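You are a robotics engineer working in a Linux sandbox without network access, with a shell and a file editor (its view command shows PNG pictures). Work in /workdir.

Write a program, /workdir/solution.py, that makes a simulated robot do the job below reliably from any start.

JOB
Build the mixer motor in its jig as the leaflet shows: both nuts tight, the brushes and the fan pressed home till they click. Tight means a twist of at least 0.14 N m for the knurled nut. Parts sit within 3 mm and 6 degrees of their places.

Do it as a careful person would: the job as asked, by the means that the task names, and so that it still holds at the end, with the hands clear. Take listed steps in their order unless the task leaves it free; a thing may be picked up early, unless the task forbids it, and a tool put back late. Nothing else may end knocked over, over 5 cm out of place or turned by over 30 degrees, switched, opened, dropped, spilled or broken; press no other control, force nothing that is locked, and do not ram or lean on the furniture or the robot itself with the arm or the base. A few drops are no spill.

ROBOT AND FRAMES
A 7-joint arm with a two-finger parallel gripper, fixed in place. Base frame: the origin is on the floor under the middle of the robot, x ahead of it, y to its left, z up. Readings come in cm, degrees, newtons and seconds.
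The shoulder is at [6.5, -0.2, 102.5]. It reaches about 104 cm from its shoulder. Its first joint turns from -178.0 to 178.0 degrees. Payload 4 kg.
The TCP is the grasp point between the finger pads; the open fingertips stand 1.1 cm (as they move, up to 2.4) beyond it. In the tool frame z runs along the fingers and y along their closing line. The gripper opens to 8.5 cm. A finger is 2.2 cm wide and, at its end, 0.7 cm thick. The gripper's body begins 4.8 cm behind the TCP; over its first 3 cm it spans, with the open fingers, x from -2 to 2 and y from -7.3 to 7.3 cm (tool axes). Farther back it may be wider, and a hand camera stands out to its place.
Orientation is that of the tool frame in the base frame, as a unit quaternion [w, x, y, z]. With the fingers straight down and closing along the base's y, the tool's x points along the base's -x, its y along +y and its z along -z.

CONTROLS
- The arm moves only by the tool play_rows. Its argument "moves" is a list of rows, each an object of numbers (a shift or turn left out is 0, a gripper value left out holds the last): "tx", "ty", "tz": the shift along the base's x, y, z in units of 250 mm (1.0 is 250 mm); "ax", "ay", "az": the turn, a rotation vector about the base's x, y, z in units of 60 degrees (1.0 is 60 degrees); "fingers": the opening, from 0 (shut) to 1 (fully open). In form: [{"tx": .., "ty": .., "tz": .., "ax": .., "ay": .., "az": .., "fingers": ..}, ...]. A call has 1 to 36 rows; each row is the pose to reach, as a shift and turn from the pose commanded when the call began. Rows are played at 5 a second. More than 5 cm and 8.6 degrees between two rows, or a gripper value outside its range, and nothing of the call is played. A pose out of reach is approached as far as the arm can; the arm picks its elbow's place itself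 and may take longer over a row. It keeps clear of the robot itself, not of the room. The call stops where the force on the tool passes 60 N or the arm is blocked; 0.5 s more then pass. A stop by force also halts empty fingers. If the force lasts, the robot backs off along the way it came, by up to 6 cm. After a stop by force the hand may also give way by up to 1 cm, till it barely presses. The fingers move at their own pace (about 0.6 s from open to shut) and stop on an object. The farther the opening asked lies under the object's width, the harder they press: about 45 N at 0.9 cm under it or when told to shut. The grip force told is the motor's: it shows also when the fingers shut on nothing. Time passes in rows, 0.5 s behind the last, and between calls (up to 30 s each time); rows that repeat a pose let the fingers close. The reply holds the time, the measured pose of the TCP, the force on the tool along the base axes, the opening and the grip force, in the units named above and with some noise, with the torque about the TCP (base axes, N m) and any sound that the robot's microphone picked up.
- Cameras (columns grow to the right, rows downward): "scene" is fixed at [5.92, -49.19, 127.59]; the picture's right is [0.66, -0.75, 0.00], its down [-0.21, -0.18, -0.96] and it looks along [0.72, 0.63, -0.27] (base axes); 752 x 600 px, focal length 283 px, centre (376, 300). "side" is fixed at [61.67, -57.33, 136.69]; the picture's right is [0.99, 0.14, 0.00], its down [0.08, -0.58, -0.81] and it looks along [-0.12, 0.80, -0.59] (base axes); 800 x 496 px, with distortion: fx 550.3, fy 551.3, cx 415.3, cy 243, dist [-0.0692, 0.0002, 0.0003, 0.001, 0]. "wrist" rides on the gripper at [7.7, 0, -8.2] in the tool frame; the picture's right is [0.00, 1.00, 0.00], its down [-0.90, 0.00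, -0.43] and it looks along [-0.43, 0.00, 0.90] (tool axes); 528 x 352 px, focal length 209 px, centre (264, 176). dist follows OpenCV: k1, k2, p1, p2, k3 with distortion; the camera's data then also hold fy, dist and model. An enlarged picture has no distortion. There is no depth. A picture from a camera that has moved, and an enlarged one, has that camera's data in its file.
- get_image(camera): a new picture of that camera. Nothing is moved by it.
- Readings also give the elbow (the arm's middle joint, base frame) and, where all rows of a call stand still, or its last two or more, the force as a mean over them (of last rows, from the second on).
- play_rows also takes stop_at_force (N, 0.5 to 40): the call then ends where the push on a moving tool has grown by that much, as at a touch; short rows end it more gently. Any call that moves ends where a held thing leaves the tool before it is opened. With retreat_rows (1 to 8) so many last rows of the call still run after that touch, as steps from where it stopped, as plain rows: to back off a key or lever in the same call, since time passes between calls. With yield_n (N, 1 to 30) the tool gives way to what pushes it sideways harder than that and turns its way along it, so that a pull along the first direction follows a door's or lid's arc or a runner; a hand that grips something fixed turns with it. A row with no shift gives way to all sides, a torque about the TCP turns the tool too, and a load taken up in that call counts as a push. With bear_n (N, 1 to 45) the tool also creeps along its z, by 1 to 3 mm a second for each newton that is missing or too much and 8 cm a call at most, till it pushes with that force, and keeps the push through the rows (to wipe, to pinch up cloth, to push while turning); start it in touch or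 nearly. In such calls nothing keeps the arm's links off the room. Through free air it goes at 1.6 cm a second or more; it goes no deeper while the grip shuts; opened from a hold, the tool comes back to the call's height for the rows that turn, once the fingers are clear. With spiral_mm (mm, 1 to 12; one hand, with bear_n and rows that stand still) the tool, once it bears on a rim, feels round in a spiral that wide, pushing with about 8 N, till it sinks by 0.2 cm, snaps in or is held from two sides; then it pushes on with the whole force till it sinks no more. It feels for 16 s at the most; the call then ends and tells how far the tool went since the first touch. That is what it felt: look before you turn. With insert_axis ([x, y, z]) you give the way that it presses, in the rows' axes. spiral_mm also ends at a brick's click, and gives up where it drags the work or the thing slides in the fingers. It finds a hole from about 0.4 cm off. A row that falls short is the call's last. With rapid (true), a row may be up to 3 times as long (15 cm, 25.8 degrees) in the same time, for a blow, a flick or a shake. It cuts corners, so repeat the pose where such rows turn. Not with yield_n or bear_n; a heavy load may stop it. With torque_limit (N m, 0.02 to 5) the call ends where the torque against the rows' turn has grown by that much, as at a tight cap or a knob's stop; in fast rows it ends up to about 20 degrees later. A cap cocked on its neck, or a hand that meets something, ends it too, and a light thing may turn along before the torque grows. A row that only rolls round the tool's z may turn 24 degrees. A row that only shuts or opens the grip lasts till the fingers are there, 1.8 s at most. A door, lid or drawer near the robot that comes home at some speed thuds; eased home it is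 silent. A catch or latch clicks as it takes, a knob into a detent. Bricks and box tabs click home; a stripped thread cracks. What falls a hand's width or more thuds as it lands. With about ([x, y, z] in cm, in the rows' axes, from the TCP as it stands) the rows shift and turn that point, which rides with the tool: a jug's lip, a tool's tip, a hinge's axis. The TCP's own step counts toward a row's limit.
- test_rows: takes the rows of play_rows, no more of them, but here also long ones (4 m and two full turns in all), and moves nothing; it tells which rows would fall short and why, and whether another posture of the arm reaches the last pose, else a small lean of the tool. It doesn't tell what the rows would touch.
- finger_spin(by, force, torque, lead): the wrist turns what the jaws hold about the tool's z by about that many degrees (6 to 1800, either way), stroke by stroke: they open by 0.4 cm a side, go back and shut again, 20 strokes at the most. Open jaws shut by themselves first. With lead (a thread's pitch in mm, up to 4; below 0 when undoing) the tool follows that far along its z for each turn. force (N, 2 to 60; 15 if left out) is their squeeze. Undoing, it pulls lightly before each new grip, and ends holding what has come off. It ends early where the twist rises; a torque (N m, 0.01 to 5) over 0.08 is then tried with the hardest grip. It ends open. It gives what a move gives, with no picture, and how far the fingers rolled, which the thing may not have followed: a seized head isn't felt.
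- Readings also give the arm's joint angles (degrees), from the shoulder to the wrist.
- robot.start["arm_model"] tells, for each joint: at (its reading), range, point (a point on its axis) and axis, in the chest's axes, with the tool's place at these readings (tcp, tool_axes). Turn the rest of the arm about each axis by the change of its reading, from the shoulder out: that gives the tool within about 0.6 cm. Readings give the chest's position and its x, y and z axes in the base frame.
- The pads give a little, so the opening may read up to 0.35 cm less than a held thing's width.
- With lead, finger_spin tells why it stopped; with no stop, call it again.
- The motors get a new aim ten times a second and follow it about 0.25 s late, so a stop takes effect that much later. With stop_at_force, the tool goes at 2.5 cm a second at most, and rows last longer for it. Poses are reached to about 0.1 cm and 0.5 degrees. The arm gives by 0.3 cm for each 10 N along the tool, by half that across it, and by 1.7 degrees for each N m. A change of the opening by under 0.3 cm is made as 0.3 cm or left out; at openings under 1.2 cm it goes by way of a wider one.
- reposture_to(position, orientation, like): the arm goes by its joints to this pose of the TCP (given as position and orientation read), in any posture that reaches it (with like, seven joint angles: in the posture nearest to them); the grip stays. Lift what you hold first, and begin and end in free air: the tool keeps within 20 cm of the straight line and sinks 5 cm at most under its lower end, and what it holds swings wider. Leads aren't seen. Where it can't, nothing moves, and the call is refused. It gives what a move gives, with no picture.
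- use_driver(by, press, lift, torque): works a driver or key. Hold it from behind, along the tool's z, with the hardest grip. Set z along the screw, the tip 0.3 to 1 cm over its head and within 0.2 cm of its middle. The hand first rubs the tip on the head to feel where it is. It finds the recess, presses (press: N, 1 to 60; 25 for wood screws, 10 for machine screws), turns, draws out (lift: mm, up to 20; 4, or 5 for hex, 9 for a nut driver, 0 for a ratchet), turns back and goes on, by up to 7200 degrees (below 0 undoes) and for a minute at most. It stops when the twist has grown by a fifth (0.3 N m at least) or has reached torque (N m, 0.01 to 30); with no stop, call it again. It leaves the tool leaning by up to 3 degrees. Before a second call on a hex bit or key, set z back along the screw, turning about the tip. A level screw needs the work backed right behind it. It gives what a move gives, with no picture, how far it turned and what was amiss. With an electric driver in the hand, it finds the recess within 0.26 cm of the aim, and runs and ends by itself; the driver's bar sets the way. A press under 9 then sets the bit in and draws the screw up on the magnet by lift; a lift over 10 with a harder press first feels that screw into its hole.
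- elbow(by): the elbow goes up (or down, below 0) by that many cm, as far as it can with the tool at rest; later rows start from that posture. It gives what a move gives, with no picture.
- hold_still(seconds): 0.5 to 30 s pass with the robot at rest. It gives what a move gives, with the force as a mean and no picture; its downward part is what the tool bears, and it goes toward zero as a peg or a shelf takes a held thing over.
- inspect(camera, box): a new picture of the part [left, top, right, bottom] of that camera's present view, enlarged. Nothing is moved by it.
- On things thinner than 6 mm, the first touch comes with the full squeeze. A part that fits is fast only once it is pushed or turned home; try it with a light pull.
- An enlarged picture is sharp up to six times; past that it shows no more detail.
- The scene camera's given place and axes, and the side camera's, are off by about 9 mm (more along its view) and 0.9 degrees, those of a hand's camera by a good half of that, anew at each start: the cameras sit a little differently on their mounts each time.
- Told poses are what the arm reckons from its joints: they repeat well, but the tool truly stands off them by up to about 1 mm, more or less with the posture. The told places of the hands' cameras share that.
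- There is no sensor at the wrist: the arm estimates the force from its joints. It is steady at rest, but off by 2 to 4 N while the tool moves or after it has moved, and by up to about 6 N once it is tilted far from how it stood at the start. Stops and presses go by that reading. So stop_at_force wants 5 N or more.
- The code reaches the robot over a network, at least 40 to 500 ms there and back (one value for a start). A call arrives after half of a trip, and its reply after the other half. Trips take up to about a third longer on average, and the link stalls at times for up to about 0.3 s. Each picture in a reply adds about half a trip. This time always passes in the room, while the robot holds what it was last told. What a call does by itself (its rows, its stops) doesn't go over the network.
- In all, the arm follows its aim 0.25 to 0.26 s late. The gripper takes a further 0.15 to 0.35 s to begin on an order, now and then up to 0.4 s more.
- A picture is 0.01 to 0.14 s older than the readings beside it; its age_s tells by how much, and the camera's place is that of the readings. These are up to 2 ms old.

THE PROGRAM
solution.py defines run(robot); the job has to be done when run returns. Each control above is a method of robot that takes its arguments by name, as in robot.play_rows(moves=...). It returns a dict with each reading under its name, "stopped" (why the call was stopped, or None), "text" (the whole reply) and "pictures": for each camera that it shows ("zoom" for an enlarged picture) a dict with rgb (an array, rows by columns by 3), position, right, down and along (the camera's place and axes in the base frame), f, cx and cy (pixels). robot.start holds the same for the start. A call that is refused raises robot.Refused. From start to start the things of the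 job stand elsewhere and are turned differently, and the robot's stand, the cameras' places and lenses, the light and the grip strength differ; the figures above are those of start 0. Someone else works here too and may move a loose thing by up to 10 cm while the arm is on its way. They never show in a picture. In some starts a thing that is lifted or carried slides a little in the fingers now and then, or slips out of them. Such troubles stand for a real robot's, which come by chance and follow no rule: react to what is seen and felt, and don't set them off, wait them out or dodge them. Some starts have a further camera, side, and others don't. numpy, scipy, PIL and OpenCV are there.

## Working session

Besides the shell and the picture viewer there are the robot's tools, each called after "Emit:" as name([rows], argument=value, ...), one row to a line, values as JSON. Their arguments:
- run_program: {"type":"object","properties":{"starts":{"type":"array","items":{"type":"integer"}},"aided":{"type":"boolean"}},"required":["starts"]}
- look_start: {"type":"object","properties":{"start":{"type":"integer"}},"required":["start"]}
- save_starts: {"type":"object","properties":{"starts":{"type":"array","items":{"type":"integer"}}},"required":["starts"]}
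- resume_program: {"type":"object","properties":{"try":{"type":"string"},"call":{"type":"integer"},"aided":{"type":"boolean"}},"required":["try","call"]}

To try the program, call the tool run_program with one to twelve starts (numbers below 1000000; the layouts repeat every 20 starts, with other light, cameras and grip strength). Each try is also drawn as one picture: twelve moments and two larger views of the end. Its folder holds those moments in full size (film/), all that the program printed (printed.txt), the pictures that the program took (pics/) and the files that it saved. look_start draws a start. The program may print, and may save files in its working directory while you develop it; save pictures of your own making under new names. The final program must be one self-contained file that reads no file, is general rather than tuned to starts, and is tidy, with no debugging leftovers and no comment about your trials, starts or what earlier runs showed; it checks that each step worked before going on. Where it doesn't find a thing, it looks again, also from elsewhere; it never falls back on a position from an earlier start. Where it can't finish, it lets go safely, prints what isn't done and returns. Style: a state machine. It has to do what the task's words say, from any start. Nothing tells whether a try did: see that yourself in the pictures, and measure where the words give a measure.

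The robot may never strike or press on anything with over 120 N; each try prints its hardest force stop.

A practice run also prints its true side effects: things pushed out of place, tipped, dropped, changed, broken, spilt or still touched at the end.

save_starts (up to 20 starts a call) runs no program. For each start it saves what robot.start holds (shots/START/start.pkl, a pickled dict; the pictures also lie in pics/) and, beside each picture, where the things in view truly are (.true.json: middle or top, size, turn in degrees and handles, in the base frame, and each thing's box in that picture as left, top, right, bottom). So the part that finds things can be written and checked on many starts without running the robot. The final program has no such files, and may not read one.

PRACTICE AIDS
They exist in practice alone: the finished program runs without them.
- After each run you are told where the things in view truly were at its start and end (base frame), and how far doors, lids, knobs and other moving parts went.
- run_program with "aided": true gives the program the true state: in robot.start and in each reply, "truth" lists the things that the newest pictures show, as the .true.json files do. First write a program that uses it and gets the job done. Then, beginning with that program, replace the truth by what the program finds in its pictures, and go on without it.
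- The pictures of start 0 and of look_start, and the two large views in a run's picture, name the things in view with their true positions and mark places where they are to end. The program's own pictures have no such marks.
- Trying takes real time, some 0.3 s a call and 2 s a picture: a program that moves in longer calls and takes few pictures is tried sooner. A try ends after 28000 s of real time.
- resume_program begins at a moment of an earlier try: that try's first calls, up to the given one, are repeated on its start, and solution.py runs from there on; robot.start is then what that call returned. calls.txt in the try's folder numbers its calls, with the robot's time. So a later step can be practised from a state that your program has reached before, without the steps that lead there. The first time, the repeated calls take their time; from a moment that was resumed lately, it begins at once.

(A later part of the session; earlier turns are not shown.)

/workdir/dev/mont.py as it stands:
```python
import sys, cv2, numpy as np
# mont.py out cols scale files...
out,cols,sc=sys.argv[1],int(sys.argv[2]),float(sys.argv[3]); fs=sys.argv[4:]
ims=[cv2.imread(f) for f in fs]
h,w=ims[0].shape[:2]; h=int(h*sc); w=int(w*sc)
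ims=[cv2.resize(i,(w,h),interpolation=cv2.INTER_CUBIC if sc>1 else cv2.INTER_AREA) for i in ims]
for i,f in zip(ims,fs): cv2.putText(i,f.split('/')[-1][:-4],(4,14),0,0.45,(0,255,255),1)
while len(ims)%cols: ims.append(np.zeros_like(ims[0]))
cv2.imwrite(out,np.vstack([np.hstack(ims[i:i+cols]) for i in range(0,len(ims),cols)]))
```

Emit:
run_program(starts=[200,201,202,203,204,205,206,207,208,209,215,216])

```text
start 200: the program ran to its end; ended at 1663 s after 762 calls; force stops 0; side effects: none; picture: runs/054_start200/film.png
truly, at the start (base frame, cm): lower bracket middle [65.4, 28.6, 80.3], turned -40.0 degrees; sealed bearing middle [48.6, 6.5, 73.7], turned -92.0 degrees; mixer armature middle [45.2, 65.8, 73.8], turned 61.0 degrees; air baffle middle [43.6, 53.8, 72.8], turned 18.0 degrees; field coil middle [53.5, 39.3, 75.6], turned -100.0 degrees; upper bracket middle [41.6, 28.5, 73.7], turned -44.0 degrees; sealed bearing middle [48.4, 0.5, 73.7], turned -92.0 degrees; spacer sleeve middle [65.8, 19.4, 74.1], turned -167.0 degrees; spacer sleeve middle [57.8, 27.0, 74.1], turned -179.0 degrees; knurled nut middle [77.9, -7.8, 72.8], turned -47.0 degrees; carbon brush middle [65.5, 6.0, 72.7], turned -93.0 degrees; knurled nut middle [48.3, -12.9, 72.8], turned 24.0 degrees; carbon brush middle [62.4, -4.5, 72.7], turned -75.0 degrees; cooling fan middle [57.1, -10.6, 72.8], turned 50.0 degrees; drilled block middle [55.8, 55.0, 73.2], turned -90.0 degrees; parts board middle [44.9, 0.6, 73.0], turned -92.0 degrees
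truly, at the end (base frame, cm): lower bracket middle [49.8, 25.0, 81.3], turned -91.0 degrees; mixer armature middle [49.9, 25.0, 82.6], turned 80.0 degrees; air baffle middle [49.8, 25.0, 77.5], turned 89.0 degrees; field coil middle [49.8, 25.0, 80.9], turned -91.0 degrees; upper bracket middle [49.8, 25.0, 86.9], turned -91.0 degrees; spacer sleeve middle [49.8, 21.1, 85.5], turned -125.0 degrees; spacer sleeve middle [49.9, 28.9, 85.5], turned -147.0 degrees; knurled nut middle [49.8, 21.1, 89.0], turned -5.0 degrees; carbon brush middle [46.5, 25.0, 86.0], turned -91.0 degrees; knurled nut middle [49.9, 28.9, 89.0], turned 80.0 degrees; carbon brush middle [53.1, 25.0, 86.0], turned 90.0 degrees; cooling fan middle [49.9, 25.0, 90.9], turned 120.0 degrees; parts board middle [44.9, 0.5, 73.0], turned -92.0 degrees
done 14 None the part slipped out of the fingers

start 201: the program ran to its end; ended at 1436 s after 671 calls; force stops 0; side effects: none; picture: runs/054_start201/film.png
truly, at the start (base frame, cm): lower bracket middle [32.9, 61.8, 80.3], turned -40.0 degrees; sealed bearing middle [47.8, 29.2, 73.7], turned -48.0 degrees; mixer armature middle [5.2, 72.6, 73.8], turned 47.0 degrees; air baffle middle [2.7, 63.8, 72.8], turned -28.0 degrees; field coil middle [17.5, 49.1, 75.6], turned 8.0 degrees; upper bracket middle [43.2, 55.0, 73.7], turned -58.0 degrees; sealed bearing middle [51.8, 24.7, 73.7], turned -48.0 degrees; spacer sleeve middle [33.0, 31.9, 74.1], turned 58.0 degrees; spacer sleeve middle [59.8, 8.8, 74.1], turned 172.0 degrees; knurled nut middle [51.1, 33.7, 72.8], turned 4.0 degrees; carbon brush middle [60.2, 29.2, 72.7], turned -71.0 degrees; knurled nut middle [60.8, 36.2, 72.8], turned 57.0 degrees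; carbon brush middle [68.8, 29.4, 72.7], turned -70.0 degrees; cooling fan middle [53.3, 47.0, 72.8], turned 13.0 degrees; drilled block middle [18.2, 67.7, 73.2], turned -45.0 degrees
truly, at the end (base frame, cm): lower bracket middle [35.2, 42.3, 81.3], turned -46.0 degrees; sealed bearing middle [35.2, 42.3, 75.1], turned -56.0 degrees; mixer armature middle [35.2, 42.3, 82.6], turned -135.0 degrees; air baffle middle [35.2, 42.2, 77.5], turned -46.0 degrees; field coil middle [35.2, 42.3, 80.9], turned 134.0 degrees; upper bracket middle [35.2, 42.2, 86.9], turned -45.0 degrees; sealed bearing middle [35.2, 42.3, 88.9], turned -46.0 degrees; spacer sleeve middle [32.5, 45.0, 85.5], turned 144.0 degrees; spacer sleeve middle [37.9, 39.5, 85.5], turned -93.0 degrees; knurled nut middle [32.5, 45.1, 89.0], turned 47.0 degrees; carbon brush middle [32.9, 39.9, 86.0], turned -45.0 degrees; knurled nut middle [38.0, 39.5, 89.0], turned 102.0 degrees; carbon brush middle [37.5, 44.6, 86.0], turned 135.0 degrees; cooling fan middle [35.2, 42.3, 90.9], turned 76.0 degrees; parts board middle [49.1, 22.3, 73.0], turned -49.0 degrees
done 14 None the brush has slid in the fingers

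start 202: the program ran to its end; ended at 1660 s after 672 calls; force stops 0; side effects: none; picture: runs/054_start202/film.png
truly, at the start (base frame, cm): lower bracket middle [8.2, 80.3, 80.3], turned -126.0 degrees; sealed bearing middle [44.1, 33.1, 73.7], turned -34.0 degrees; mixer armature middle [30.6, 62.4, 73.8], turned -123.0 degrees; air baffle middle [2.5, 67.0, 72.8], turned -34.0 degrees; field coil middle [19.9, 60.4, 75.6], turned 147.0 degrees; upper bracket middle [48.3, 54.6, 73.7], turned -106.0 degrees; sealed bearing middle [49.1, 29.8, 73.7], turned -34.0 degrees; spacer sleeve middle [47.8, 26.2, 74.9], turned 175.0 degrees; spacer sleeve middle [26.1, 40.5, 72.6], turned -44.0 degrees; knurled nut middle [39.6, 50.5, 72.8], turned -28.0 degrees; carbon brush middle [51.3, 40.3, 72.7], turned -22.0 degrees; knurled nut middle [21.4, 44.7, 72.8], turned 73.0 degrees; carbon brush middle [58.5, 34.2, 72.7], turned -47.0 degrees; cooling fan middle [66.4, 33.2, 72.8], turned 58.0 degrees; parts board middle [47.1, 26.9, 73.0], turned -34.0 degrees
truly, at the end (base frame, cm): lower bracket middle [31.7, 45.8, 81.3], turned 134.0 degrees; mixer armature middle [31.7, 45.8, 82.7], turned 133.0 degrees; air baffle middle [31.7, 45.8, 77.5], turned -46.0 degrees; field coil middle [31.7, 45.8, 80.9], turned 134.0 degrees; upper bracket middle [31.7, 45.9, 86.9], turned -46.0 degrees; sealed bearing middle [31.7, 45.9, 88.9], turned 20.0 degrees; spacer sleeve middle [29.0, 48.6, 85.5], turned -128.0 degrees; spacer sleeve middle [34.4, 43.0, 85.5], turned -108.0 degrees; knurled nut middle [34.4, 43.0, 89.0], turned -20.0 degrees; carbon brush middle [34.1, 48.2, 86.0], turned 134.0 degrees; knurled nut middle [28.9, 48.6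, 89.0], turned 84.0 degrees; carbon brush middle [29.4, 43.6, 86.0], turned -46.0 degrees; cooling fan middle [31.7, 45.9, 90.9], turned 105.0 degrees; parts board middle [47.1, 26.9, 73.0], turned -34.0 degrees
done 14 None the brush has slid in the fingers

start 203: the program ran to its end; ended at 1602 s after 807 calls; force stops 0; side effects: none; picture: runs/054_start203/film.png
truly, at the start (base frame, cm): lower bracket middle [20.1, 60.5, 80.3], turned -160.0 degrees; sealed bearing middle [46.5, 38.8, 73.7], turned -45.0 degrees; mixer armature middle [37.5, 59.9, 73.8], turned 75.0 degrees; air baffle middle [5.9, 68.6, 72.8], turned -45.0 degrees; field coil middle [43.4, 67.3, 75.6], turned 142.0 degrees; upper bracket middle [42.4, 52.0, 73.7], turned -149.0 degrees; sealed bearing middle [50.8, 34.5, 73.7], turned -45.0 degrees; spacer sleeve middle [19.5, 50.3, 74.1], turned -149.0 degrees; spacer sleeve middle [33.4, 36.5, 74.1], turned -144.0 degrees; knurled nut middle [24.2, 49.5, 72.8], turned -159.0 degrees; carbon brush middle [59.4, 37.2, 72.7], turned -50.0 degrees; knurled nut middle [62.6, 46.0, 72.8], turned -173.0 degrees; carbon brush middle [66.2, 43.6, 72.7], turned -30.0 degrees; cooling fan middle [56.3, 18.0, 72.8], turned -105.0 degrees; drilled block middle [18.2, 74.8, 73.2], turned -45.0 degrees
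truly, at the end (base frame, cm): lower bracket middle [35.2, 49.4, 81.3], turned 134.0 degrees; sealed bearing middle [35.2, 49.4, 75.1], turned -30.0 degrees; mixer armature middle [35.2, 49.4, 82.7], turned 120.0 degrees; air baffle middle [35.2, 49.4, 77.5], turned -46.0 degrees; field coil middle [35.2, 49.4, 80.9], turned 134.0 degrees; upper bracket middle [35.2, 49.4, 86.9], turned -46.0 degrees; sealed bearing middle [35.2, 49.4, 88.9], turned -37.0 degrees; spacer sleeve middle [32.5, 52.2, 85.5], turned -120.0 degrees; spacer sleeve middle [37.9, 46.6, 85.5], turned -78.0 degrees; knurled nut middle [37.9, 46.6, 89.0], turned -147.0 degrees; carbon brush middle [37.6, 51.7, 86.0], turned 134.0 degrees; knurled nut middle [32.5, 52.2, 89.0], turned -112.0 degrees; carbon brush middle [32.9, 47.2, 86.0], turned -46.0 degrees; cooling fan middle [35.2, 49.4, 90.9], turned -14.0 degrees; parts board middle [48.3, 32.1, 73.0], turned -45.0 degrees
done 14 None the air baffle is not where it was seen

start 204: the program ran to its end; ended at 2096 s after 908 calls; force stops 0; side effects: none; picture: runs/054_start204/film.png
truly, at the start (base frame, cm): lower bracket middle [28.5, 55.6, 80.3], turned 73.0 degrees; sealed bearing middle [42.8, 29.3, 73.7], turned -45.0 degrees; mixer armature middle [8.2, 73.8, 73.8], turned -37.0 degrees; air baffle middle [5.1, 54.9, 72.8], turned -149.0 degrees; field coil middle [16.2, 48.4, 75.6], turned -57.0 degrees; upper bracket middle [27.6, 34.1, 73.7], turned -135.0 degrees; sealed bearing middle [47.0, 25.0, 73.7], turned -45.0 degrees; spacer sleeve middle [39.2, 32.2, 73.2], turned -118.0 degrees; spacer sleeve middle [37.9, 16.3, 74.1], turned -92.0 degrees; knurled nut middle [61.0, 29.4,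 72.8], turned 90.0 degrees; carbon brush middle [55.7, 40.1, 72.7], turned -42.0 degrees; knurled nut middle [55.5, 33.0, 72.8], turned 134.0 degrees; carbon brush middle [58.5, 36.5, 72.7], turned -52.0 degrees; cooling fan middle [46.1, 43.4, 72.8], turned -175.0 degrees; drilled block middle [14.7, 64.2, 73.2], turned -45.0 degrees
truly, at the end (base frame, cm): lower bracket middle [31.7, 38.8, 81.3], turned 134.0 degrees; sealed bearing middle [31.7, 38.8, 75.1], turned -149.0 degrees; mixer armature middle [31.7, 38.8, 82.7], turned -135.0 degrees; air baffle middle [31.7, 38.8, 77.5], turned -46.0 degrees; field coil middle [31.7, 38.7, 80.9], turned -46.0 degrees; upper bracket middle [31.6, 38.8, 86.9], turned -46.0 degrees; sealed bearing middle [31.7, 38.8, 88.9], turned -46.0 degrees; spacer sleeve middle [28.9, 41.6, 85.5], turned -173.0 degrees; spacer sleeve middle [34.3, 36.0, 85.5], turned -5.0 degrees; knurled nut middle [34.4, 36.0, 89.0], turned 145.0 degrees; carbon brush middle [29.3, 36.5, 86.0], turned -46.0 degrees; knurled nut middle [28.9, 41.6, 89.0], turned -173.0 degrees; carbon brush middle [34.0, 41.0, 86.0], turned 134.0 degrees; cooling fan middle [31.7, 38.8, 90.9], turned -105.0 degrees; parts board middle [44.5, 22.6, 73.0], turned -45.0 degrees
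done 14 None the brush has slid in the fingers

start 205: the program ran to its end; ended at 1349 s after 797 calls; force stops 0; side effects: none; picture: runs/054_start205/film.png
truly, at the start (base frame, cm): lower bracket middle [41.2, 60.5, 80.3], turned 128.0 degrees; sealed bearing middle [50.1, 28.8, 73.7], turned -54.0 degrees; mixer armature middle [25.2, 64.6, 73.8], turned -149.0 degrees; air baffle middle [30.4, 52.4, 72.8], turned 67.0 degrees; field coil middle [22.7, 40.9, 75.6], turned 92.0 degrees; upper bracket middle [58.4, 34.6, 73.7], turned -72.0 degrees; sealed bearing middle [53.6, 23.9, 73.7], turned -54.0 degrees; spacer sleeve middle [69.1, 35.5, 74.1], turned -17.0 degrees; spacer sleeve middle [59.3, 6.3, 74.1], turned 33.0 degrees; knurled nut middle [59.9, 11.6, 72.8], turned -49.0 degrees; carbon brush middle [69.3, 30.8, 72.7], turned -53.0 degrees; knurled nut middle [60.5, 44.1, 72.8], turned 42.0 degrees; carbon brush middle [70.2, 20.6, 72.7], turned -33.0 degrees; cooling fan middle [43.0, 47.6, 72.8], turned -117.0 degrees; parts board middle [50.8, 21.9, 73.0], turned -54.0 degrees
truly, at the end (base frame, cm): lower bracket middle [38.8, 38.8, 81.3], turned 135.0 degrees; sealed bearing middle [38.8, 38.8, 75.1], turned -42.0 degrees; mixer armature middle [38.8, 38.8, 82.6], turned -129.0 degrees; air baffle middle [38.8, 38.8, 77.5], turned 135.0 degrees; field coil middle [38.8, 38.8, 80.9], turned 135.0 degrees; upper bracket middle [38.8, 38.8, 86.9], turned -45.0 degrees; sealed bearing middle [38.8, 38.8, 88.8], turned -34.0 degrees; spacer sleeve middle [36.0, 41.6, 85.5], turned -47.0 degrees; spacer sleeve middle [41.6, 36.1, 85.5], turned 131.0 degrees; knurled nut middle [46.2, 33.4, 72.9], turned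 -13.0 degrees; carbon brush middle [69.3, 30.8, 72.7], turned -53.0 degrees; knurled nut middle [65.1, 45.1, 73.0], turned 76.0 degrees; carbon brush middle [70.2, 20.6, 72.7], turned -33.0 degrees; cooling fan middle [43.0, 47.6, 72.8], turned -117.0 degrees
done 9 None there is no way to grasp the nut

start 206: the program ran to its end; ended at 1731 s after 812 calls; force stops 0; side effects: none; picture: runs/054_start206/film.png
truly, at the start (base frame, cm): lower bracket middle [51.7, 51.0, 80.3], turned 38.0 degrees; sealed bearing middle [50.7, 26.3, 73.7], turned -45.0 degrees; mixer armature middle [28.2, 43.5, 73.9], turned 109.0 degrees; air baffle middle [25.2, 52.2, 72.8], turned -85.0 degrees; field coil middle [43.9, 59.5, 75.6], turned -121.0 degrees; upper bracket middle [60.9, 38.3, 73.7], turned 24.0 degrees; sealed bearing middle [55.0, 22.1, 73.7], turned -45.0 degrees; spacer sleeve middle [68.4, 22.0, 74.1], turned 166.0 degrees; spacer sleeve middle [52.7, 43.0, 74.1], turned -78.0 degrees; knurled nut middle [33.2, 31.5, 72.8], turned 120.0 degrees; carbon brush middle [60.0, 25.7, 72.7], turned -17.0 degrees; knurled nut middle [46.7, 23.8, 73.6], turned 60.0 degrees; carbon brush middle [72.1, 27.7, 72.7], turned -17.0 degrees; cooling fan middle [75.5, 24.0, 72.8], turned 123.0 degrees; drilled block middle [21.8, 64.2, 73.2], turned -45.0 degrees
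truly, at the end (base frame, cm): lower bracket middle [38.7, 38.8, 81.3], turned -46.0 degrees; sealed bearing middle [38.8, 38.8, 75.1], turned -61.0 degrees; mixer armature middle [38.8, 38.8, 82.7], turned -102.0 degrees; air baffle middle [38.8, 38.8, 77.5], turned -46.0 degrees; field coil middle [38.8, 38.8, 80.9], turned -46.0 degrees; upper bracket middle [38.8, 38.8, 86.9], turned 134.0 degrees; sealed bearing middle [38.8, 38.8, 88.9], turned -13.0 degrees; spacer sleeve middle [36.1, 41.6, 85.5], turned -109.0 degrees; spacer sleeve middle [41.4, 36.0, 85.5], turned -138.0 degrees; knurled nut middle [41.5, 36.0, 89.0], turned 93.0 degrees; carbon brush middle [41.1, 41.1, 86.0], turned 134.0 degrees; knurled nut middle [36.0, 41.6, 89.0], turned 86.0 degrees; carbon brush middle [36.4, 36.5, 86.0], turned -46.0 degrees; cooling fan middle [38.8, 38.8, 90.9], turned -165.0 degrees; parts board middle [52.5, 19.7, 73.0], turned -45.0 degrees
done 14 None the brush has slid in the fingers

start 207: the program ran to its end; ended at 1783 s after 780 calls; force stops 0; side effects: none; picture: runs/054_start207/film.png
truly, at the start (base frame, cm): lower bracket middle [4.7, 64.6, 80.3], turned -94.0 degrees; sealed bearing middle [47.7, 32.3, 73.7], turned -55.0 degrees; mixer armature middle [20.5, 44.4, 74.0], turned 89.0 degrees; air baffle middle [21.8, 37.9, 72.8], turned -51.0 degrees; field coil middle [33.0, 61.1, 75.6], turned -35.0 degrees; upper bracket middle [44.0, 51.4, 73.7], turned 61.0 degrees; sealed bearing middle [51.2, 27.4, 73.7], turned -55.0 degrees; spacer sleeve middle [41.5, 62.5, 74.1], turned -147.0 degrees; spacer sleeve middle [27.5, 53.6, 74.1], turned 175.0 degrees; knurled nut middle [66.8, 29.7, 72.8], turned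 -134.0 degrees; carbon brush middle [61.9, 38.6, 72.7], turned -67.0 degrees; knurled nut middle [54.0, 50.0, 72.8], turned 119.0 degrees; carbon brush middle [63.0, 19.9, 72.7], turned -54.0 degrees; cooling fan middle [40.5, 29.1, 73.9], turned -82.0 degrees; parts board middle [48.3, 25.4, 73.0], turned -55.0 degrees
truly, at the end (base frame, cm): lower bracket middle [35.2, 42.3, 81.3], turned 135.0 degrees; mixer armature middle [35.3, 42.3, 82.6], turned -179.0 degrees; air baffle middle [35.2, 42.2, 77.5], turned -46.0 degrees; field coil middle [35.3, 42.2, 80.9], turned -45.0 degrees; upper bracket middle [35.3, 42.3, 86.9], turned 135.0 degrees; spacer sleeve middle [38.0, 39.5, 85.5], turned 91.0 degrees; knurled nut middle [32.5, 45.0, 89.0], turned -79.0 degrees; carbon brush middle [37.6, 44.6, 86.0], turned 135.0 degrees; knurled nut middle [38.0, 39.5, 89.0], turned 126.0 degrees; carbon brush middle [33.0, 40.0, 86.0], turned -45.0 degrees; cooling fan middle [35.3, 42.3, 90.9], turned -45.0 degrees; parts board middle [48.3, 25.4, 73.0], turned -55.0 degrees
done 14 None the brush has slid in the fingers

start 208: the program ran to its end; ended at 1482 s after 697 calls; force stops 0; side effects: none; picture: runs/054_start208/film.png
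truly, at the start (base frame, cm): lower bracket middle [67.3, 32.8, 80.3], turned 66.0 degrees; sealed bearing middle [54.1, 25.2, 73.7], turned -42.0 degrees; mixer armature middle [31.3, 41.8, 73.8], turned 136.0 degrees; air baffle middle [23.4, 46.7, 72.8], turned 72.0 degrees; field coil middle [38.5, 57.3, 75.6], turned -97.0 degrees; upper bracket middle [58.9, 45.0, 73.7], turned 142.0 degrees; sealed bearing middle [58.6, 21.2, 73.7], turned -42.0 degrees; spacer sleeve middle [64.7, 5.1, 74.1], turned 125.0 degrees; spacer sleeve middle [33.1, 29.8, 74.1], turned 123.0 degrees; knurled nut middle [51.4, 39.7, 72.8], turned -162.0 degrees; carbon brush middle [67.1, 23.2, 72.7], turned -45.0 degrees; knurled nut middle [39.3, 24.4, 72.8], turned -134.0 degrees; carbon brush middle [73.3, 28.0, 72.7], turned -22.0 degrees; cooling fan middle [76.2, 22.5, 72.8], turned -167.0 degrees; parts board middle [56.3, 18.6, 73.0], turned -42.0 degrees
truly, at the end (base frame, cm): lower bracket middle [42.3, 35.2, 81.3], turned 136.0 degrees; sealed bearing middle [42.3, 35.2, 75.1], turned -39.0 degrees; mixer armature middle [42.3, 35.2, 82.6], turned 46.0 degrees; air baffle middle [42.3, 35.2, 77.5], turned -44.0 degrees; field coil middle [42.3, 35.2, 80.9], turned 136.0 degrees; upper bracket middle [42.3, 35.2, 86.9], turned 136.0 degrees; sealed bearing middle [42.3, 35.2, 88.9], turned -19.0 degrees; spacer sleeve middle [45.1, 32.4, 85.5], turned 115.0 degrees; spacer sleeve middle [39.5, 37.9, 85.5], turned 137.0 degrees; knurled nut middle [39.5, 38.0, 89.0], turned -119.0 degrees; carbon brush middle [40.0, 32.8, 86.0], turned -44.0 degrees; knurled nut middle [45.1, 32.5, 89.0], turned 164.0 degrees; carbon brush middle [44.6, 37.5, 86.0], turned 135.0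 degrees; cooling fan middle [42.3, 35.2, 90.9], turned -165.0 degrees; parts board middle [56.3, 18.6, 73.0], turned -42.0 degrees
done 14 None the sleeve has slid in the fingers

start 209: the program ran to its end; ended at 1089 s after 609 calls; force stops 0; side effects: none; picture: runs/054_start209/film.png
truly, at the start (base frame, cm): lower bracket middle [39.7, 67.7, 80.3], turned 36.0 degrees; sealed bearing middle [57.1, 35.2, 73.7], turned -45.0 degrees; mixer armature middle [42.8, 78.6, 73.8], turned -137.0 degrees; air baffle middle [14.6, 68.1, 72.8], turned -74.0 degrees; field coil middle [50.4, 58.1, 75.6], turned -127.0 degrees; upper bracket middle [65.4, 39.9, 73.7], turned 37.0 degrees; sealed bearing middle [61.4, 31.0, 73.7], turned -45.0 degrees; spacer sleeve middle [55.1, 51.1, 74.1], turned -122.0 degrees; spacer sleeve middle [38.6, 41.2, 74.1], turned 107.0 degrees; knurled nut middle [68.0, 20.3, 72.8], turned 55.0 degrees; carbon brush middle [70.5, 33.8, 72.7], turned -45.0 degrees; knurled nut middle [41.0, 37.9, 72.8], turned 68.0 degrees; carbon brush middle [74.1, 30.2, 72.7], turned -45.0 degrees; cooling fan middle [70.4, 29.7, 73.6], turned -109.0 degrees; parts board middle [58.9, 28.5, 73.0], turned -45.0 degrees
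truly, at the end (base frame, cm): lower bracket middle [45.8, 45.8, 81.3], turned -45.0 degrees; sealed bearing middle [45.8, 45.8, 75.1], turned -102.0 degrees; mixer armature middle [51.5, 87.5, 73.8], turned -160.0 degrees; air baffle middle [45.8, 45.7, 77.5], turned -45.0 degrees; field coil middle [45.8, 45.7, 80.9], turned -45.0 degrees; upper bracket middle [65.4, 39.9, 73.7], turned 37.0 degrees; sealed bearing middle [61.4, 31.0, 73.7], turned -45.0 degrees; spacer sleeve middle [55.1, 51.1, 74.1], turned -122.0 degrees; spacer sleeve middle [38.6, 41.2, 74.1], turned 107.0 degrees; knurled nut middle [68.0, 20.3, 72.8], turned 55.0 degrees; carbon brush middle [70.5, 33.8, 72.7], turned -45.0 degrees; knurled nut middle [41.0, 37.9, 72.8], turned 68.0 degrees; carbon brush middle [74.1, 30.2, 72.7], turned -45.0 degrees; cooling fan middle [70.4, 29.7, 73.6], turned -109.0 degrees
done 4 None the part slipped out of the fingers

start 215: the program ran to its end; ended at 1896 s after 822 calls; force stops 0; side effects: none; picture: runs/054_start215/film.png
truly, at the start (base frame, cm): lower bracket middle [28.2, 64.2, 80.3], turned -118.0 degrees; sealed bearing middle [43.0, 28.2, 73.7], turned -45.0 degrees; mixer armature middle [5.2, 72.8, 73.8], turned 133.0 degrees; air baffle middle [-0.1, 64.2, 72.9], turned 61.0 degrees; field coil middle [19.4, 45.4, 75.6], turned -110.0 degrees; upper bracket middle [38.8, 53.1, 73.7], turned -45.0 degrees; sealed bearing middle [47.2, 23.9, 73.7], turned -45.0 degrees; spacer sleeve middle [61.2, 21.2, 74.1], turned 41.0 degrees; spacer sleeve middle [26.6, 32.4, 74.1], turned 62.0 degrees; knurled nut middle [76.7, 32.7, 72.8], turned -166.0 degrees; carbon brush middle [62.0, 32.8, 72.7],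 turned -32.0 degrees; knurled nut middle [32.5, 22.0, 72.8], turned -153.0 degrees; carbon brush middle [59.6, 24.7, 72.7], turned -50.0 degrees; cooling fan middle [48.9, 8.0, 72.8], turned -54.0 degrees; drilled block middle [14.7, 64.2, 73.2], turned -45.0 degrees
truly, at the end (base frame, cm): lower bracket middle [31.7, 38.8, 81.3], turned 134.0 degrees; sealed bearing middle [31.7, 38.8, 75.1], turned -66.0 degrees; mixer armature middle [31.7, 38.8, 82.6], turned -136.0 degrees; air baffle middle [31.6, 38.8, 77.5], turned 135.0 degrees; field coil middle [31.7, 38.8, 80.9], turned -46.0 degrees; upper bracket middle [31.7, 38.8, 86.9], turned -46.0 degrees; sealed bearing middle [31.7, 38.8, 88.9], turned -31.0 degrees; spacer sleeve middle [28.9, 41.6, 85.5], turned 109.0 degrees; spacer sleeve middle [34.4, 36.0, 85.5], turned 47.0 degrees; knurled nut middle [28.9, 41.5, 89.0], turned -99.0 degrees; carbon brush middle [34.1, 41.1, 86.0], turned 134.0 degrees; knurled nut middle [34.4, 36.0, 89.0], turned -114.0 degrees; carbon brush middle [29.4, 36.5, 86.0], turned -46.0 degrees; cooling fan middle [31.7, 38.8, 90.9], turned 105.0 degrees; parts board middle [44.7, 21.6, 73.0], turned -45.0 degrees
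done 14 None the brush has slid in the fingers

start 216: the program ran to its end; ended at 1619 s after 771 calls; force stops 0; side effects: none; picture: runs/054_start216/film.png
truly, at the start (base frame, cm): lower bracket middle [35.2, 62.4, 80.3], turned 80.0 degrees; sealed bearing middle [50.0, 35.2, 73.7], turned -45.0 degrees; mixer armature middle [16.8, 64.1, 73.8], turned 35.0 degrees; air baffle middle [5.9, 67.6, 72.8], turned -164.0 degrees; field coil middle [21.3, 47.5, 75.6], turned 163.0 degrees; upper bracket middle [33.4, 41.1, 73.7], turned -159.0 degrees; sealed bearing middle [54.3, 31.0, 73.7], turned -45.0 degrees; spacer sleeve middle [61.5, 39.2, 74.1], turned -75.0 degrees; spacer sleeve middle [42.7, 23.6, 74.1], turned 177.0 degrees; knurled nut middle [39.7, 28.7, 72.8], turned -124.0 degrees; carbon brush middle [54.2, 39.9, 72.7], turned -48.0 degrees; knurled nut middle [47.4, 22.4, 72.8], turned 19.0 degrees; carbon brush middle [73.4, 33.0, 72.7], turned -43.0 degrees; cooling fan middle [49.4, 47.3, 72.8], turned 179.0 degrees; parts board middle [51.8, 28.5, 73.0], turned -45.0 degrees
truly, at the end (base frame, cm): lower bracket middle [38.7, 45.8, 81.3], turned 134.0 degrees; sealed bearing middle [38.7, 45.8, 75.1], turned -57.0 degrees; mixer armature middle [38.7, 45.8, 82.7], turned 136.0 degrees; air baffle middle [38.7, 45.8, 77.5], turned -45.0 degrees; field coil middle [38.7, 45.8, 80.9], turned 134.0 degrees; upper bracket middle [38.7, 45.9, 86.9], turned -46.0 degrees; sealed bearing middle [38.8, 45.9, 88.9], turned -32.0 degrees; spacer sleeve middle [41.4, 43.1, 85.5], turned -7.0 degrees; spacer sleeve middle [36.0, 48.6, 85.5], turned -112.0 degrees; knurled nut middle [36.0, 48.6, 89.0], turned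 -85.0 degrees; carbon brush middle [36.4, 43.6, 86.0], turned -46.0 degrees; knurled nut middle [41.5, 43.0, 89.0], turned 55.0 degrees; carbon brush middle [41.1, 48.2, 86.0], turned 134.0 degrees; cooling fan middle [38.8, 45.9, 90.9], turned -134.0 degrees; parts board middle [51.8, 28.5, 73.0], turned -45.0 degrees
done 14 None the brush has slid in the fingers
```

```bash
cd /workdir; ./tr 054 14 130; grep -h "slid in the" runs/054*/log.txt | sed 's/^[^ ]* //' | sort | uniq -c
```

```text
--- 200: done 14 None the part slipped out of the fingers
[279] SLID kind=armature by=8.22 unsure=True
[281] SLID kind=armature by=0.01 unsure=True
[281] TROUBLE in bring: the armature has slid too far in the fingers 
[283] SLID kind=armature by=0.01 unsure=True
[287] SLID kind=armature by=2.80 unsure=True
[609] HEARD ['heard: thud']
[609] LOST width=0.32 asked=0.40 at=[60.82 11.5  87.99] text=stopped in row 20: the held thing left the tool; the commanded pose i
[609] TROUBLE in bring: the part slipped out of the fingers 
--- 201: done 14 None the brush has slid in the fingers
--- 202: done 14 None the brush has slid in the fingers
[180] JOINTS [53.1, 37.0, -13.9, 70.8, -171.2, -73.3, 173.9]
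[182] REPOSTURE joints=[67.7 18.8 10.8 72.8 -3.5 88.8  3.2] how=[45.  0.  0.]
--- 203: done 14 None the air baffle is not where it was seen
[145] REPOSTURE joints=[67.4 18.9  8.6 72.6 -2.6 88.9 70.2] how=[45.   0.  67.4]
[197] JOINTS [56.0, 70.0, -31.5, 16.9, -151.6, -110.4, 174.5]
[199] REPOSTURE joints=[ 68.4  18.8  13.6  73.1  -4.6  88.7 -56.1] how=[ 45.     0.   -60.21]
[205] TROUBLE in pick: the air baffle is no longer there 
[210] TROUBLE in choose: the air baffle is not where it was seen 
--- 204: done 14 None the brush has slid in the fingers
[91] TROUBLE in plan: the sleeve is not where it was seen 
[220] TROUBLE in bring: the bearing can't be fitted as it is held 
[382] TROUBLE in plan: the sleeve is not where it was seen 
--- 205: done 9 None there is no way to grasp the nut
[255] LOST width=1.37 asked=1.38 at=[37.56 57.09 77.68] text=stopped in row 20: the held thing left the tool; the commanded pose i
[255] TROUBLE in set_down: the part slipped out of the fingers 
[500] HEARD ['heard: thud']
[500] LOST width=0.85 asked=0.90 at=[59.37 43.14 91.65] text=stopped in row 7: the held thing left the tool; the commanded pose is
[500] TROUBLE in bring: the part slipped out of the fingers 
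[562] TROUBLE in choose: the nut is not where it was seen 
[632] HEARD ['heard: thud']
[632] LOST width=0.95 asked=0.90 at=[47.94 32.17 98.33] text=stopped in row 22: the held thing left the tool; the commanded pose i
[632] TROUBLE in bring: the part slipped out of the fingers 
[697] TROUBLE in choose: the nut is not where it was seen 
[760] TROUBLE in plan: there is no way to grasp the nut 
[764] TROUBLE in plan: there is no way to grasp the nut 
[768] TROUBLE in plan: there is no way to grasp the nut 
[772] TROUBLE in plan: there is no way to grasp the nut 
--- 206: done 14 None the brush has slid in the fingers
[184] TROUBLE in verify: the lower bearing is not fast 
[295] TROUBLE in choose: the armature is not where it was seen 
--- 207: done 14 None the brush has slid in the fingers
[258] SLID kind=armature by=2.55 unsure=True
[260] SLID kind=armature by=0.06 unsure=True
[264] SLID kind=armature by=0.00 unsure=True
[273] TROUBLE in pick: the armature is no longer there 
[280] TROUBLE in choose: the armature is not where it was seen 
--- 208: done 14 None the sleeve has slid in the fingers
--- 209: done 4 None the part slipped out of the fingers
[127] HEARD ['heard: thud']
[127] LOST width=1.20 asked=1.20 at=[51.52 40.03 95.09] text=stopped in row 13: the held thing left the tool; the commanded pose i
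[127] TROUBLE in bring: the part slipped out of the fingers 
[327] LOST width=1.36 asked=1.38 at=[39.75 80.47 79.58] text=stopped in row 6: the held thing left the tool; the commanded pose is
[327] TROUBLE in pick: the part slipped out of the fingers 
[498] TROUBLE in plan: there is no way to grasp the armature 
[502] TROUBLE in plan: there is no way to grasp the armature 
[515] TROUBLE in pick: the fingers missed the armature 
[521] TROUBLE in plan: there is no way to grasp the armature 
[525] TROUBLE in plan: there is no way to grasp the armature 
[529] TROUBLE in plan: there is no way to grasp the armature 
[533] TROUBLE in plan: there is no way to grasp the armature 
[539] TROUBLE in plan: there is no way to grasp the armature 
[543] TROUBLE in plan: there is no way to grasp the armature 
--- 215: done 14 None the brush has slid in the fingers
[173] JOINTS [26.5, 25.8, -50.4, 71.5, -160.4, -91.2, 103.6]
[174] REPOSTURE joints=[ 68.4  18.8  17.9  73.3  -5.7  88.7 -54.5] how=[ 45.     0.   -59.61]
[176] TROUBLE in verify: the lower bearing is not fast 
[257] TROUBLE in pick: the air baffle is no longer there 
[262] TROUBLE in choose: the air baffle is not where it was seen 
[264] REPOSTURE joints=[92.6 19.2 -4.3 72.5  1.5 88.6 88.8] how=[45.  0. 90.]
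--- 216: done 14 None the brush has slid in the fingers
[232] TROUBLE in pick: the field coil is no longer there 
[237] TROUBLE in choose: the field coil is not where it was seen 
      1 TROUBLE in aim: the air baffle has slid in the fingers 
      2 TROUBLE in aim: the armature has slid in the fingers 
      3 TROUBLE in aim: the bearing has slid in the fingers 
      8 TROUBLE in aim: the brush has slid in the fingers 
      1 TROUBLE in aim: the field coil has slid in the fingers 
      1 TROUBLE in aim: the nut has slid in the fingers 
      2 TROUBLE in aim: the sleeve has slid in the fingers 
      2 TROUBLE in aim: the upper bracket has slid in the fingers 
```

```bash
cd /workdir && ./lg 054 205 490 770 "push\|anchor\|hand fit\|== rec" 170; ./lg 054 209 290 525 "push\|anchor\|hand fit\|== rec" 170; python dev/mont.py /tmp/m1.png 1 0.8 runs/054_start205/n0562_located.jpg runs/054_start205/n0697_located.jpg runs/054_start205/n0760_located.jpg runs/054_start209/n0498_located.jpg
```

```text
[492] located nut share 0.64 at [60.47 44.12 72.75] moved [-0.08 -0.04 -0.2] rot [-0. 0. -5.78] flat=True
[492] grasp kind=nut staging=False pitch=0 hold=[0. 0. 3.28] polar=[39.01 70.11 75.22 -0. 0. -30.]
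[494] pre-grasp nut share 0.69 at [60.49 44.08 72.74] moved [0.02 -0.04 -0.] rot [0. -0.02 0.] 
[496] closed width=2.00 want=1.90 force=[2. 1.2 1.7] err=[0.01 0.03 0.06]
[497] in hand nut share 0.81 at [60.45 44.06 72.72] moved [-0.04 -0.03 -0.02] rot [-0.13 0.07 0.02] by=0.06 slid=[-0.05 0.04 -0.] turn=[0.03 0.03 0.]
[499] in hand nut share 0.77 at [60.48 44.05 76.6] moved [0.03 -0.02 3.86] rot [-0.13 -0.05 0.04] by=0.01 slid=[-0.01 0. 0.] turn=[0.02 0.15 -0.]
[499] placing cost=0.01 drop=0.30 polar=[54.23 51.25 91.51 0.15 0.08 51.08]
[500] STOP play_rows stopped in row 7: the held thing left the tool; the commanded pose is now the measured one
[500] HEARD ['heard: thud']
[500] LOST width=0.85 asked=0.90 at=[59.37 43.14 91.65] text=stopped in row 7: the held thing left the tool; the commanded pose is now the measured one heard=['thud']
[500] TROUBLE in bring: the part slipped out of the fingers 
[500] == slipped nut t=1121
[501] == survey nut t=1122
[558] == take_stock nut t=1168
[558] stock nut99.0 missing []
[558] == choose nut t=1172
[562] located nut share 0.14 at [53.38 71.24 72.9] moved [0.84 0.87 0.55] rot [57.48 70.52 -25.3] flat=True
[562] TROUBLE in choose: the nut is not where it was seen 
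[562] == survey nut t=1183
[617] == take_stock nut t=1227
[617] stock nut99.0 missing []
[617] == choose nut t=1230
[621] located nut share 0.56 at [59.9 11.54 72.75] moved [-0.05 -0.02 -0.2] rot [0. 0. 0.] flat=True
[621] grasp kind=nut staging=False pitch=0 hold=[0. 0. 3.28] polar=[12.09 55.13 75.22 0. 0. -0.]
[623] pre-grasp nut share 0.73 at [59.88 11.51 72.74] moved [-0.02 -0.04 -0.] rot [0.01 -0.02 0.] 
[628] closed width=2.00 want=1.90 force=[2.7 0.2 2.2] err=[0.09 0.04 -0.01]
[629] in hand nut share 0.80 at [59.9 11.48 72.74] moved [0.02 -0.03 -0.] rot [-0.13 0.01 -0.03] by=0.04 slid=[-0.01 0.04 0.] turn=[0.04 0.03 0.]
[631] in hand nut share 0.79 at [59.81 11.47 76.76] moved [-0.06 -0.03 4.02] rot [-0.12 -0.05 -0.05] by=0.01 slid=[-0.01 0. 0.] turn=[0.03 0.11 -0.]
[631] placing cost=0.01 drop=0.30 polar=[54.26 51.28 91.44 -0.07 0.44 51.05]
[632] STOP play_rows stopped in row 22: the held thing left the tool; the commanded pose is now the measured one
[632] HEARD ['heard: thud']
[632] LOST width=0.95 asked=0.90 at=[47.94 32.17 98.33] text=stopped in row 22: the held thing left the tool; the commanded pose is now the measured one heard=['thud']
[632] TROUBLE in bring: the part slipped out of the fingers 
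[632] == slipped nut t=1254
[633] == survey nut t=1255
[690] == take_stock nut t=1301
[690] stock nut99.0 nut99.0 missing []
[690] == choose nut t=1305
[697] located nut share 0.24 at [46.17 33.43 72.4] moved [-0.38 0.46 -0.55] rot [0.6 -174.77 -19.8] flat=False
[697] TROUBLE in choose: the nut is not where it was seen 
[697] == survey nut t=1328
[756] == take_stock nut t=1377
[756] stock nut99.0 missing []
[756] == choose nut t=1381
[760] located nut share 0.40 at [48.68 66.37 72.9] moved [0.34 0.2 -0.25] rot [101.41 -52.51 110.23] flat=True
[760] TROUBLE in plan: there is no way to grasp the nut 
[760] == choose nut t=1393
[764] located nut share 0.39 at [48.64 66.32 72.9] moved [-0.04 -0.05 -0.] rot [-0.01 0.01 0.06] flat=True
[764] TROUBLE in plan: there is no way to grasp the nut 
[764] == choose nut t=1399
[768] located nut share 0.39 at [48.65 66.34 72.9] moved [0.01 0.02 -0.] rot [-0.01 0.01 0.47] flat=True
[768] TROUBLE in plan: there is no way to grasp the nut 
[768] == choose nut t=1405
[290] in hand field coil share 0.52 at [50.47 58.06 75.56] moved [-0.01 -0. 0.01] rot [-0.17 -0.21 0.09] by=0.08 slid=[0.05 0.02 0.] turn=[-0.09 0.11 -0.12]
[292] in hand field coil share 0.72 at [50.45 58.04 79.42] moved [-0.04 -0.09 3.86] rot [-0.14 0.31 -0.12] by=0.14 slid=[-0.05 -0. 0.11] turn=[0.27 -0.17 0.13]
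[292] placing cost=0.14 drop=0 polar=[49.27 60.66 83.17 9.86 -0.88 86.55]
[293] == aim field coil t=536
[294] in hand field coil share 0.54 at [45.74 45.78 94.31] moved [-4.73 -12.31 14.9] rot [0.51 0.21 82.16] by=0.10 slid=[0.01 0.02 -0.04] turn=[0.22 0.57 0.02]
[300] aimed gap=0.20 off=[-0.01 -0.01 0.03]
[301] in hand field coil share 0.57 at [45.84 45.69 92.5] moved [0.13 -0.11 -1.75] rot [-0.05 -0.84 -0.37] by=0.01 slid=[-0. 0. 0.] turn=[-0.03 -0.03 -0.05]
[305] in hand field coil share 0.58 at [45.8 45.78 81.29] moved [0.04 0.01 -11.18] rot [-0.35 0.23 0.06] by=0.03 slid=[-0.02 -0.01 0.01] turn=[-0.12 -0.08 0.19]
[305] held up short=0.45 force=[0.4 -0.8 -3.9] tries=0
[309] inserted short=-0.07 force=[-2. 1.3 0.3] off=[0.05 0.06 -0.07]
[316] verified field coil share 0.61 at [45.83 45.74 80.69] moved [0.05 -0.05 -0.16] rot [-0.09 0.05 -0.01] local=[0.08 -0. 4.12] tilt=0.14
[316] == choose armature t=611
[320] located armature share 0.40 at [42.74 78.7 73.77] moved [-0.1 -0.03 0.45] rot [-12.55 13.46 -0.22] flat=True
[320] grasp kind=armature staging=True pitch=-100 hold=[-1.32 1.49 12.15] polar=[67.23 87.25 75.5 -2.7 -31.36 -111.66]
[322] pre-grasp armature share 0.41 at [42.71 78.7 73.76] moved [-0.03 -0. -0.01] rot [0. 0. -0.08] 
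[325] closed width=2.36 want=2.38 force=[-1.2 1.2 0.2] err=[0.05 0.03 0.01]
[326] in hand armature share 0.45 at [42.78 78.75 73.68] moved [0.06 0.05 -0.08] rot [1.38 -2.66 -0.39] by=0.28 slid=[0.03 0.12 0.17] turn=[3.07 0.99 -0.54]
[327] STOP play_rows stopped in row 6: the held thing left the tool; the commanded pose is now the measured one
[327] LOST width=1.36 asked=1.38 at=[39.75 80.47 79.58] text=stopped in row 6: the held thing left the tool; the commanded pose is now the measured one heard=[]
[327] TROUBLE in pick: the part slipped out of the fingers 
[327] == slipped armature t=687
[328] == survey armature t=688
[383] == take_stock armature t=733
[383] stock missing ['armature']
[383] == choose armature t=747
[383] == survey armature t=747
[438] == take_stock armature t=793
[438] stock missing ['armature']
[438] == choose armature t=811
[438] == survey armature t=811
[493] == take_stock armature t=858
[493] stock arma99.0 missing []
[493] == choose armature t=877
[498] located armature share 0.39 at [47.91 85.48 73.74] moved [-0.11 0.16 0.01] rot [-2.38 2.09 0.24] flat=True
[498] TROUBLE in plan: there is no way to grasp the armature 
[498] == choose armature t=890
[502] located armature share 0.38 at [47.89 85.44 73.75] moved [-0.02 -0.04 0.01] rot [-2.48 2.17 -0.05] flat=True
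[502] TROUBLE in plan: there is no way to grasp the armature 
[502] == choose armature t=896
[506] located armature share 0.38 at [47.87 85.43 73.75] moved [-0.02 -0.02 0.] rot [-2.28 2. -0.02] flat=True
[506] grasp kind=armature staging=True pitch=-80 hold=[-1.15 1.61 1.75] polar=[59.86 92.16 75.15 -19.49 -41.52 -105.29]
[508] pre-grasp armature share 0.54 at [47.91 85.41 73.74] moved [0.04 -0.01 -0.01] rot [0.03 0.03 0.12] 
[513] closed width=1.20 want=0.78 force=[-0.3 1.5 1.6] err=[0.07 -0.05 0.07]
[515] TROUBLE in pick: the fingers missed the armature 
[515] == choose armature t=927
[521] located armature share 0.39 at [47.9 85.45 73.74] moved [-0.01 0.04 -0.] rot [8.73 -7.69 0.] flat=True
[521] TROUBLE in plan: there is no way to grasp the armature 
[521] == choose armature t=936
[525] located armature share 0.36 at [47.91 85.47 73.74] moved [0.01 0.02 -0.] rot [-3.96 3.46 0.] flat=True
[525] TROUBLE in plan: there is no way to grasp the armature 
[525] == choose armature t=941
```

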